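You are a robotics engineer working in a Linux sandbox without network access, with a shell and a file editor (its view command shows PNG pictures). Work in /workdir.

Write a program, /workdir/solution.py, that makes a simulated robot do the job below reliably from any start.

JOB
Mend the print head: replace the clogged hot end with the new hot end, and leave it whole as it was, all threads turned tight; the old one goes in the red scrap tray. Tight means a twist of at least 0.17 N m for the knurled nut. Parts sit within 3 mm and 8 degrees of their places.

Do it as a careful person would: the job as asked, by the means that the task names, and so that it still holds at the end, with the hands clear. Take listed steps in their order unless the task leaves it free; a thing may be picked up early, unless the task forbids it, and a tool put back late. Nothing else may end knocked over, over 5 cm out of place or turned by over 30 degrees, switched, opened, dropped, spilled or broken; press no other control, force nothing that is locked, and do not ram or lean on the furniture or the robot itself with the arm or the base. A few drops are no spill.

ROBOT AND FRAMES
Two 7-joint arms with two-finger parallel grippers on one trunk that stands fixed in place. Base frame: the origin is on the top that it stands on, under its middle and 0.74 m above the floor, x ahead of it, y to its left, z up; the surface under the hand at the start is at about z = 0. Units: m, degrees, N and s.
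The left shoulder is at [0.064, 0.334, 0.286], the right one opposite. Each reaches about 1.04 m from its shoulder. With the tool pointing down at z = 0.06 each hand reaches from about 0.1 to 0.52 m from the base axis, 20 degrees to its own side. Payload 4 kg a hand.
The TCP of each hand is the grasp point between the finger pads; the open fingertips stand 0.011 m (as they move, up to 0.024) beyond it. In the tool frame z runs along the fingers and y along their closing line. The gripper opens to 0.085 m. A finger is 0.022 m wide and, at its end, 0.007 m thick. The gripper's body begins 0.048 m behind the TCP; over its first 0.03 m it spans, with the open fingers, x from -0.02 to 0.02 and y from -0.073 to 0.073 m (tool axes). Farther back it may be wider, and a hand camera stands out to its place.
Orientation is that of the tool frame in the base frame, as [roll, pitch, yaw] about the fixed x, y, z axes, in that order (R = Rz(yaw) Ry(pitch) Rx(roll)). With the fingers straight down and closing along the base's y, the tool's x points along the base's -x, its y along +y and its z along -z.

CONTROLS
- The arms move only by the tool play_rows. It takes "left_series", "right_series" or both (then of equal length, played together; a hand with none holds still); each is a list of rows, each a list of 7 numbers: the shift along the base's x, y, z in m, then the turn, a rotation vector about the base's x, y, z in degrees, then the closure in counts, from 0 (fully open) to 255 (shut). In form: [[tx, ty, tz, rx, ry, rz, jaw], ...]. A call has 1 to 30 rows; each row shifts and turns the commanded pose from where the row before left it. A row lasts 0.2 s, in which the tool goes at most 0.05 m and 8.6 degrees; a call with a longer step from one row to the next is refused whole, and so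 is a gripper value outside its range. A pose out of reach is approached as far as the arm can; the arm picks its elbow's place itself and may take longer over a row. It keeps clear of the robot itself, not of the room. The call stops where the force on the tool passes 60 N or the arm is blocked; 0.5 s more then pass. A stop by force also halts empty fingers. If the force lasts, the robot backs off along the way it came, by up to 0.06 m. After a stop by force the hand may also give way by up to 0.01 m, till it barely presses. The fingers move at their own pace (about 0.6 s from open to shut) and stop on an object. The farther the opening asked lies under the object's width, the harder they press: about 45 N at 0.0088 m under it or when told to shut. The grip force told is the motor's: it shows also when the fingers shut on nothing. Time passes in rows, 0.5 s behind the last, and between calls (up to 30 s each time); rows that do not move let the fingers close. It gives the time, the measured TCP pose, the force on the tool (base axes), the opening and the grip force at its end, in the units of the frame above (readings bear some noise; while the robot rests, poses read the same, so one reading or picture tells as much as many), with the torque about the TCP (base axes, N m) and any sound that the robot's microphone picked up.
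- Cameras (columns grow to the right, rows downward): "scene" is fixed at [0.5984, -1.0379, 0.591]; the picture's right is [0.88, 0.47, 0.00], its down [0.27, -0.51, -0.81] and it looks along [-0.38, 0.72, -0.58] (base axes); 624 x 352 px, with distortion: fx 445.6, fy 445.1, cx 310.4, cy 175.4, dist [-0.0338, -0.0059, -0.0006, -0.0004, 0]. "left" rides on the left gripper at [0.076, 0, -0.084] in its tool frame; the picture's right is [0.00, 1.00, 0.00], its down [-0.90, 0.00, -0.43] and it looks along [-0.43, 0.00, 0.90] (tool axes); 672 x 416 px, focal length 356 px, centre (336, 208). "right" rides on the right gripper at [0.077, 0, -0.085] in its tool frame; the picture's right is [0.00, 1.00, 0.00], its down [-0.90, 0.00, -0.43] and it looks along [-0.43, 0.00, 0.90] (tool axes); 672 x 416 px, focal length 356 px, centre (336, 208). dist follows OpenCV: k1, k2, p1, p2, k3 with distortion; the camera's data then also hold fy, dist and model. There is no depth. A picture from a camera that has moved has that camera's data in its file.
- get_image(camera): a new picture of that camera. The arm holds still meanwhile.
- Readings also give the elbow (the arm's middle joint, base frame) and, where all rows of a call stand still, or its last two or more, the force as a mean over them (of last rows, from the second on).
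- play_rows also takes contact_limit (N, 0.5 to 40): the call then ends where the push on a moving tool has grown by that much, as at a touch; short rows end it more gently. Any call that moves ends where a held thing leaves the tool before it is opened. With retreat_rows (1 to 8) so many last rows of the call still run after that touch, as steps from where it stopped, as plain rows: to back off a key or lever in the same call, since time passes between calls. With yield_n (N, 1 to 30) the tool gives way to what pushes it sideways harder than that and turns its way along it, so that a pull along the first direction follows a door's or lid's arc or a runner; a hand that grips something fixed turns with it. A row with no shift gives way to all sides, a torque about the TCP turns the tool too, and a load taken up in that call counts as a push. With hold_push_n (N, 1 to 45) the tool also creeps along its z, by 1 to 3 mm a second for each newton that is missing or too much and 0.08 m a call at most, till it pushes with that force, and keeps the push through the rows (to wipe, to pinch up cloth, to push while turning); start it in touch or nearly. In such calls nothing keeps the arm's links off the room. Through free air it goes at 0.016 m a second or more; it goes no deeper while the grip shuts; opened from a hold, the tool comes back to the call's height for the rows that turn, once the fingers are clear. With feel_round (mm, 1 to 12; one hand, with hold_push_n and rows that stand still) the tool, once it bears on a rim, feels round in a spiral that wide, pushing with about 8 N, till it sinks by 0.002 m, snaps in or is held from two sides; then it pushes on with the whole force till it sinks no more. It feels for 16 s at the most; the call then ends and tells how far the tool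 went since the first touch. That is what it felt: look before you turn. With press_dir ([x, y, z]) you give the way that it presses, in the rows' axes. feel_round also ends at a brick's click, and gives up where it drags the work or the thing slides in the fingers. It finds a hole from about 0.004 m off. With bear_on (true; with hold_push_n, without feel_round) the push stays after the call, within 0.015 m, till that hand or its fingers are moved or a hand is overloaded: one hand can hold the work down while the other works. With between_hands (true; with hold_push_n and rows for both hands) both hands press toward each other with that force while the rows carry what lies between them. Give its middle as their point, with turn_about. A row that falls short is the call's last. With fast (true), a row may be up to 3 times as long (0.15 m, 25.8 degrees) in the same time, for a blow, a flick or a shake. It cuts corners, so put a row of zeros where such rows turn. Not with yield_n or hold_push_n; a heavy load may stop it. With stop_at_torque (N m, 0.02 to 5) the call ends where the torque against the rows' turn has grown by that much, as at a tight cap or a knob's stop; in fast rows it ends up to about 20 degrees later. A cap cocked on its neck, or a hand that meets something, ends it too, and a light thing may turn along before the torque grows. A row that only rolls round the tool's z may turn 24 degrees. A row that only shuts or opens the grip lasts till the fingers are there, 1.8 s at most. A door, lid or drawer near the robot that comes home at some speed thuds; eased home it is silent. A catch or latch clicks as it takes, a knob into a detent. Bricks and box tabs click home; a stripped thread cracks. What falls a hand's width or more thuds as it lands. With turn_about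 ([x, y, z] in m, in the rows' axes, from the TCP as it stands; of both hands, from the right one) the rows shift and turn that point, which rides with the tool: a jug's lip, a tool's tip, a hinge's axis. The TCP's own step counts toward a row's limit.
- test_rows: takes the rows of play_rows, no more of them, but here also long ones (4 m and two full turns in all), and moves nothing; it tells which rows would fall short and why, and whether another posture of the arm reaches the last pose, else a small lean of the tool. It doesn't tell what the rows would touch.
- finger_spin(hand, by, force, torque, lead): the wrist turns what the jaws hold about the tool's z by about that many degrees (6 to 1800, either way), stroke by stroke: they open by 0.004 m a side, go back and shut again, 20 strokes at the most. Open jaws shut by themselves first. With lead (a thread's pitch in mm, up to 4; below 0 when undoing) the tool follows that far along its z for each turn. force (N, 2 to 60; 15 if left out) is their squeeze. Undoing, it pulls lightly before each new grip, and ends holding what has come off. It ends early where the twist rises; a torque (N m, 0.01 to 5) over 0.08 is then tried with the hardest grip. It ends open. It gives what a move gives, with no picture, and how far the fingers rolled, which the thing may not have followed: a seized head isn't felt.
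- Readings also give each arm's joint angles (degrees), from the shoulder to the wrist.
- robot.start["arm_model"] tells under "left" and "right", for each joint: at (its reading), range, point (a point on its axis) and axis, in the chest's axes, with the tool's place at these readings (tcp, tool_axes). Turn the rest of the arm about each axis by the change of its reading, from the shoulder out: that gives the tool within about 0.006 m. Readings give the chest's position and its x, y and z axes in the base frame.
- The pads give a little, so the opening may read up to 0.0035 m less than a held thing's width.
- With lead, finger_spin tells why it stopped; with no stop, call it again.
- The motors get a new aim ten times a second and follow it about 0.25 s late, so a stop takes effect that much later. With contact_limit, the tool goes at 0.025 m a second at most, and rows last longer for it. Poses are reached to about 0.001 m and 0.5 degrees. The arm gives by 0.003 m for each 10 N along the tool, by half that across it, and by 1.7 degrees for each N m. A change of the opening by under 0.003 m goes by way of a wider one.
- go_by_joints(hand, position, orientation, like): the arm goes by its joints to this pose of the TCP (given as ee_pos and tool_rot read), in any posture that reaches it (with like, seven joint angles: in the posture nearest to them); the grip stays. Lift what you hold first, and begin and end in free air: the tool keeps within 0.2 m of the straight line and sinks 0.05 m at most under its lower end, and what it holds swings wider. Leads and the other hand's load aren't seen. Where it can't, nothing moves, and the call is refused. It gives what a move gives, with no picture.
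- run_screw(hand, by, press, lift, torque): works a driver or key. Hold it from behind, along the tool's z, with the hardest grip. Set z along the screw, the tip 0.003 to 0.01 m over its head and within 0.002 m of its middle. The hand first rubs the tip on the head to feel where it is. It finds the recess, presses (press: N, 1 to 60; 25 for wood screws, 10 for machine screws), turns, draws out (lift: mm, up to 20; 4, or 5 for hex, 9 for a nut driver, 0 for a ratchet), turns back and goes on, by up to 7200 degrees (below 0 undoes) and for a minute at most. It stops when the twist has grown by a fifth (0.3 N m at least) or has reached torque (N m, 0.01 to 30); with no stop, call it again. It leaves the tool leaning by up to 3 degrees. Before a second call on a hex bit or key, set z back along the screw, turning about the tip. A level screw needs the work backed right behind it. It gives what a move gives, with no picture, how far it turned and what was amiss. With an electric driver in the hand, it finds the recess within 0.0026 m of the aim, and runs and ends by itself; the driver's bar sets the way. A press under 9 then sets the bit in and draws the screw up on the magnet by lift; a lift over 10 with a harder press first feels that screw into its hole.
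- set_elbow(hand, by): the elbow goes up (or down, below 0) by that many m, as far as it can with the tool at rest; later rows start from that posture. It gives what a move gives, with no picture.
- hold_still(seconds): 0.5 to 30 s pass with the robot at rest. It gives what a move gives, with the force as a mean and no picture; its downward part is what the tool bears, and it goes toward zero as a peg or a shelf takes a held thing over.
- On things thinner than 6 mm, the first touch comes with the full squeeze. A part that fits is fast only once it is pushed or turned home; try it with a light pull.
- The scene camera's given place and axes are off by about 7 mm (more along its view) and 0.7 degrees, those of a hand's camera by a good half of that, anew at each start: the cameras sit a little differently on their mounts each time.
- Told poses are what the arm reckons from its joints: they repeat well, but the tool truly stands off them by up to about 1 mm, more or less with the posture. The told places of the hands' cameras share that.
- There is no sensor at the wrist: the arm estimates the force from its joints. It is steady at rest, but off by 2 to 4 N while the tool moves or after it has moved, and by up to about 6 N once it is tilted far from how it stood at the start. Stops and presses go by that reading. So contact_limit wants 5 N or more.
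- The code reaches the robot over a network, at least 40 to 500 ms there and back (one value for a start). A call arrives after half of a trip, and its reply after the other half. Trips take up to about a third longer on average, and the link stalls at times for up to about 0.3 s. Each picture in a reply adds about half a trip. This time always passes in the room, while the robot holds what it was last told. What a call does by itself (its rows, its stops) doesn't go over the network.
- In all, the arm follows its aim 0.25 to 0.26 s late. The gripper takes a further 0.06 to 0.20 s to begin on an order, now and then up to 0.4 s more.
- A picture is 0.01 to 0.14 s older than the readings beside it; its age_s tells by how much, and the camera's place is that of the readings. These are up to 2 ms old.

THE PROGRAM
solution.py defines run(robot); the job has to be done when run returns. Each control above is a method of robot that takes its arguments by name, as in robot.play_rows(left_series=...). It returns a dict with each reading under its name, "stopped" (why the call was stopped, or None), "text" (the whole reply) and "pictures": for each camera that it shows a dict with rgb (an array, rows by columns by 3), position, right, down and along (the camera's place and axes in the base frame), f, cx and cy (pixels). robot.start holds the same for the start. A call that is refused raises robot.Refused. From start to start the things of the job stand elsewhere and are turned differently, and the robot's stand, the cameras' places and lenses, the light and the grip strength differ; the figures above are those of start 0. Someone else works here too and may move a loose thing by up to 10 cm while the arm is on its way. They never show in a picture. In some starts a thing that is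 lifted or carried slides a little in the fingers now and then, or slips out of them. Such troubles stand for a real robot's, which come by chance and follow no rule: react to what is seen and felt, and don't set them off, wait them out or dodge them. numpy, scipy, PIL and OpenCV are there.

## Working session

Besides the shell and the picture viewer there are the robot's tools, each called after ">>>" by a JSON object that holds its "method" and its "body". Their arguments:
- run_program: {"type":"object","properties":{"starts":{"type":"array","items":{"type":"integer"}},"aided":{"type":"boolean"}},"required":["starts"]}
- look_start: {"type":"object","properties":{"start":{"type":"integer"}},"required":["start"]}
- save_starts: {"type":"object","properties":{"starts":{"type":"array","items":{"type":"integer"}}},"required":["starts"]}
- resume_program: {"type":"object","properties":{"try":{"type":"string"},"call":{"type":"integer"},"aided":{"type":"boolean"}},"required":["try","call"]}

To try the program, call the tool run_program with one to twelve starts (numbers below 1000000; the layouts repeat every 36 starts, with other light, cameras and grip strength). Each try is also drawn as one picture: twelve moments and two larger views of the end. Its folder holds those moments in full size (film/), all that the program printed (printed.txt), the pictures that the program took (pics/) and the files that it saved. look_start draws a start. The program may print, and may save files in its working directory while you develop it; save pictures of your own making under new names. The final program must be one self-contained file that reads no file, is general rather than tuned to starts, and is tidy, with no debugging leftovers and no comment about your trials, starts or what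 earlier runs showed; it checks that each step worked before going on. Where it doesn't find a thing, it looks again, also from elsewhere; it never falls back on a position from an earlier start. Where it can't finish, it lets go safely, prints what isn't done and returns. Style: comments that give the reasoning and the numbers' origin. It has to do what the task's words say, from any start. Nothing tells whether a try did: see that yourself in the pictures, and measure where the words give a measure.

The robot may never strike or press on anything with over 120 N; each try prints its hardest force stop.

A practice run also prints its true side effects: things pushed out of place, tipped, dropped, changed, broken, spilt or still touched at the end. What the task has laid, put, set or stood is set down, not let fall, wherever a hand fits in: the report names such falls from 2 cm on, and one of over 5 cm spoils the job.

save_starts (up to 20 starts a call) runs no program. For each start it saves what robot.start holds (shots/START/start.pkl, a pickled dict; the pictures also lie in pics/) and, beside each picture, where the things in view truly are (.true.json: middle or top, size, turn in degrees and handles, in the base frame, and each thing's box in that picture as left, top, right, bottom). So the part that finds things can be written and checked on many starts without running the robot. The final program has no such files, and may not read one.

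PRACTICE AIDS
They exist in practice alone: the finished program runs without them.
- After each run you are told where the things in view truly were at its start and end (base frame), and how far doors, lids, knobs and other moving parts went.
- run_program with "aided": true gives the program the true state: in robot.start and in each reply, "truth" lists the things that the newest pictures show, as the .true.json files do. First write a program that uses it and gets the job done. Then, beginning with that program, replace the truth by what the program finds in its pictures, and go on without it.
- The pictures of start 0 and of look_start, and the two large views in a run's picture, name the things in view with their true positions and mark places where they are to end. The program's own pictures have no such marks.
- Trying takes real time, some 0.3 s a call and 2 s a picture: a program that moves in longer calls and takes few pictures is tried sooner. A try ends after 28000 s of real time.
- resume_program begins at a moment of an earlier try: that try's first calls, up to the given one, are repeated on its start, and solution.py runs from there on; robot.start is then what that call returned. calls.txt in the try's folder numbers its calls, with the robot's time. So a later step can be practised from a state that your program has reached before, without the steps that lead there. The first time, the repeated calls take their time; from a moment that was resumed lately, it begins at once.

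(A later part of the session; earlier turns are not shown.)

View /workdir/v/end044.png

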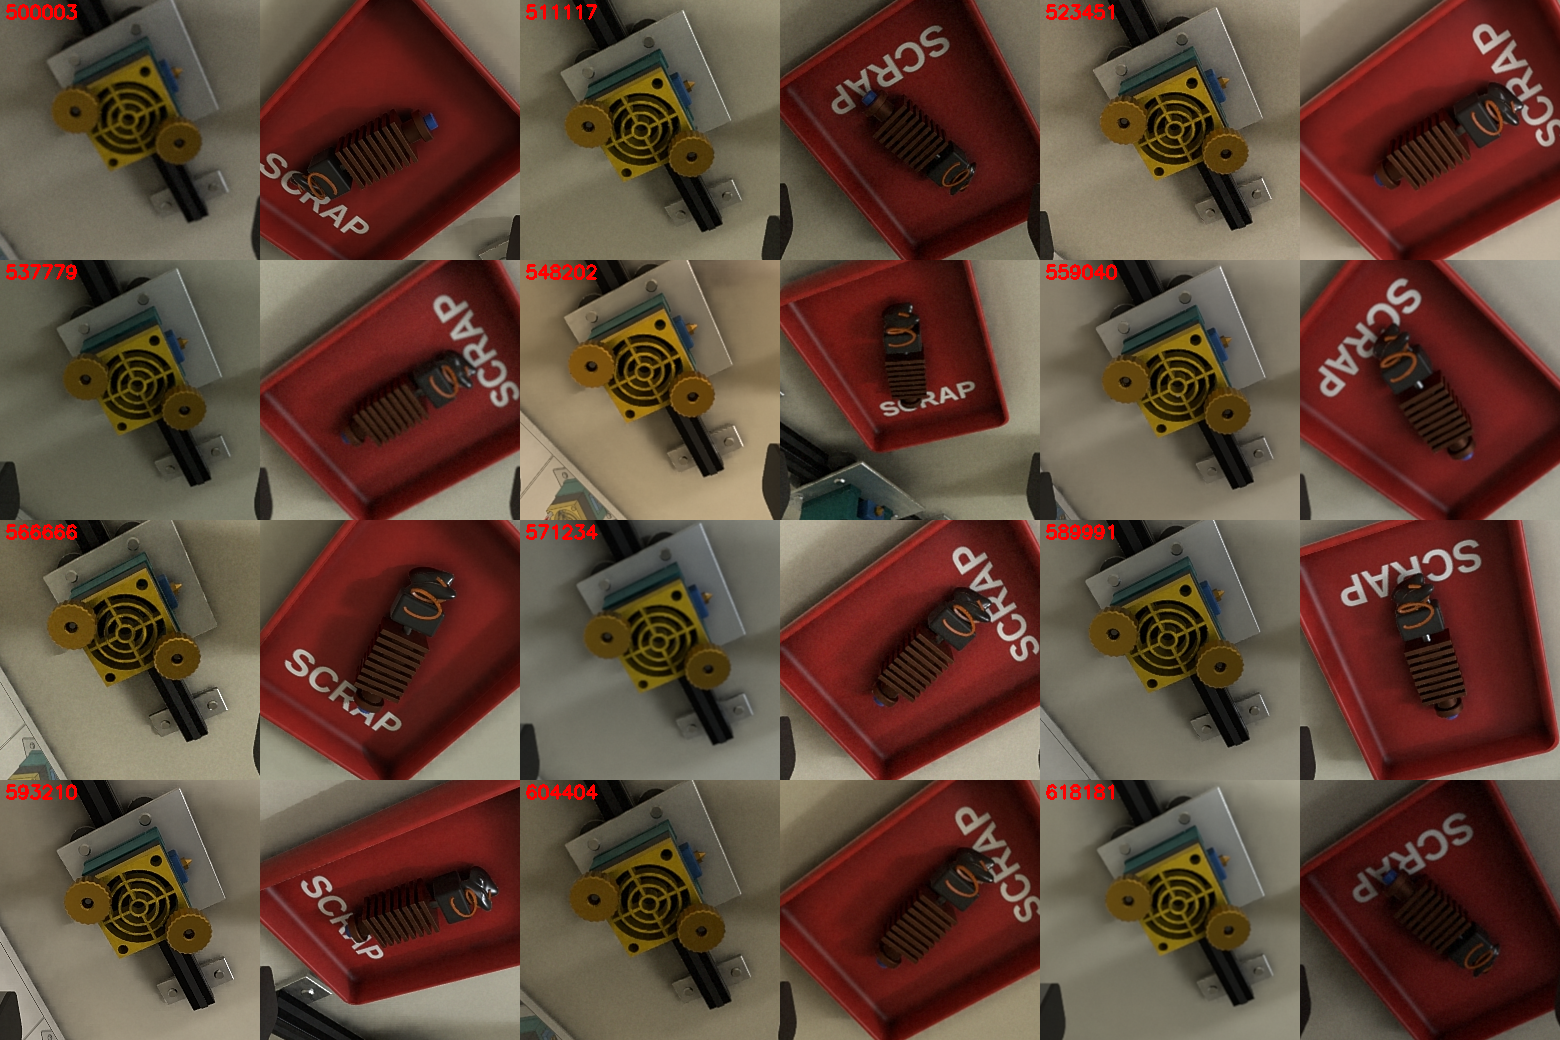

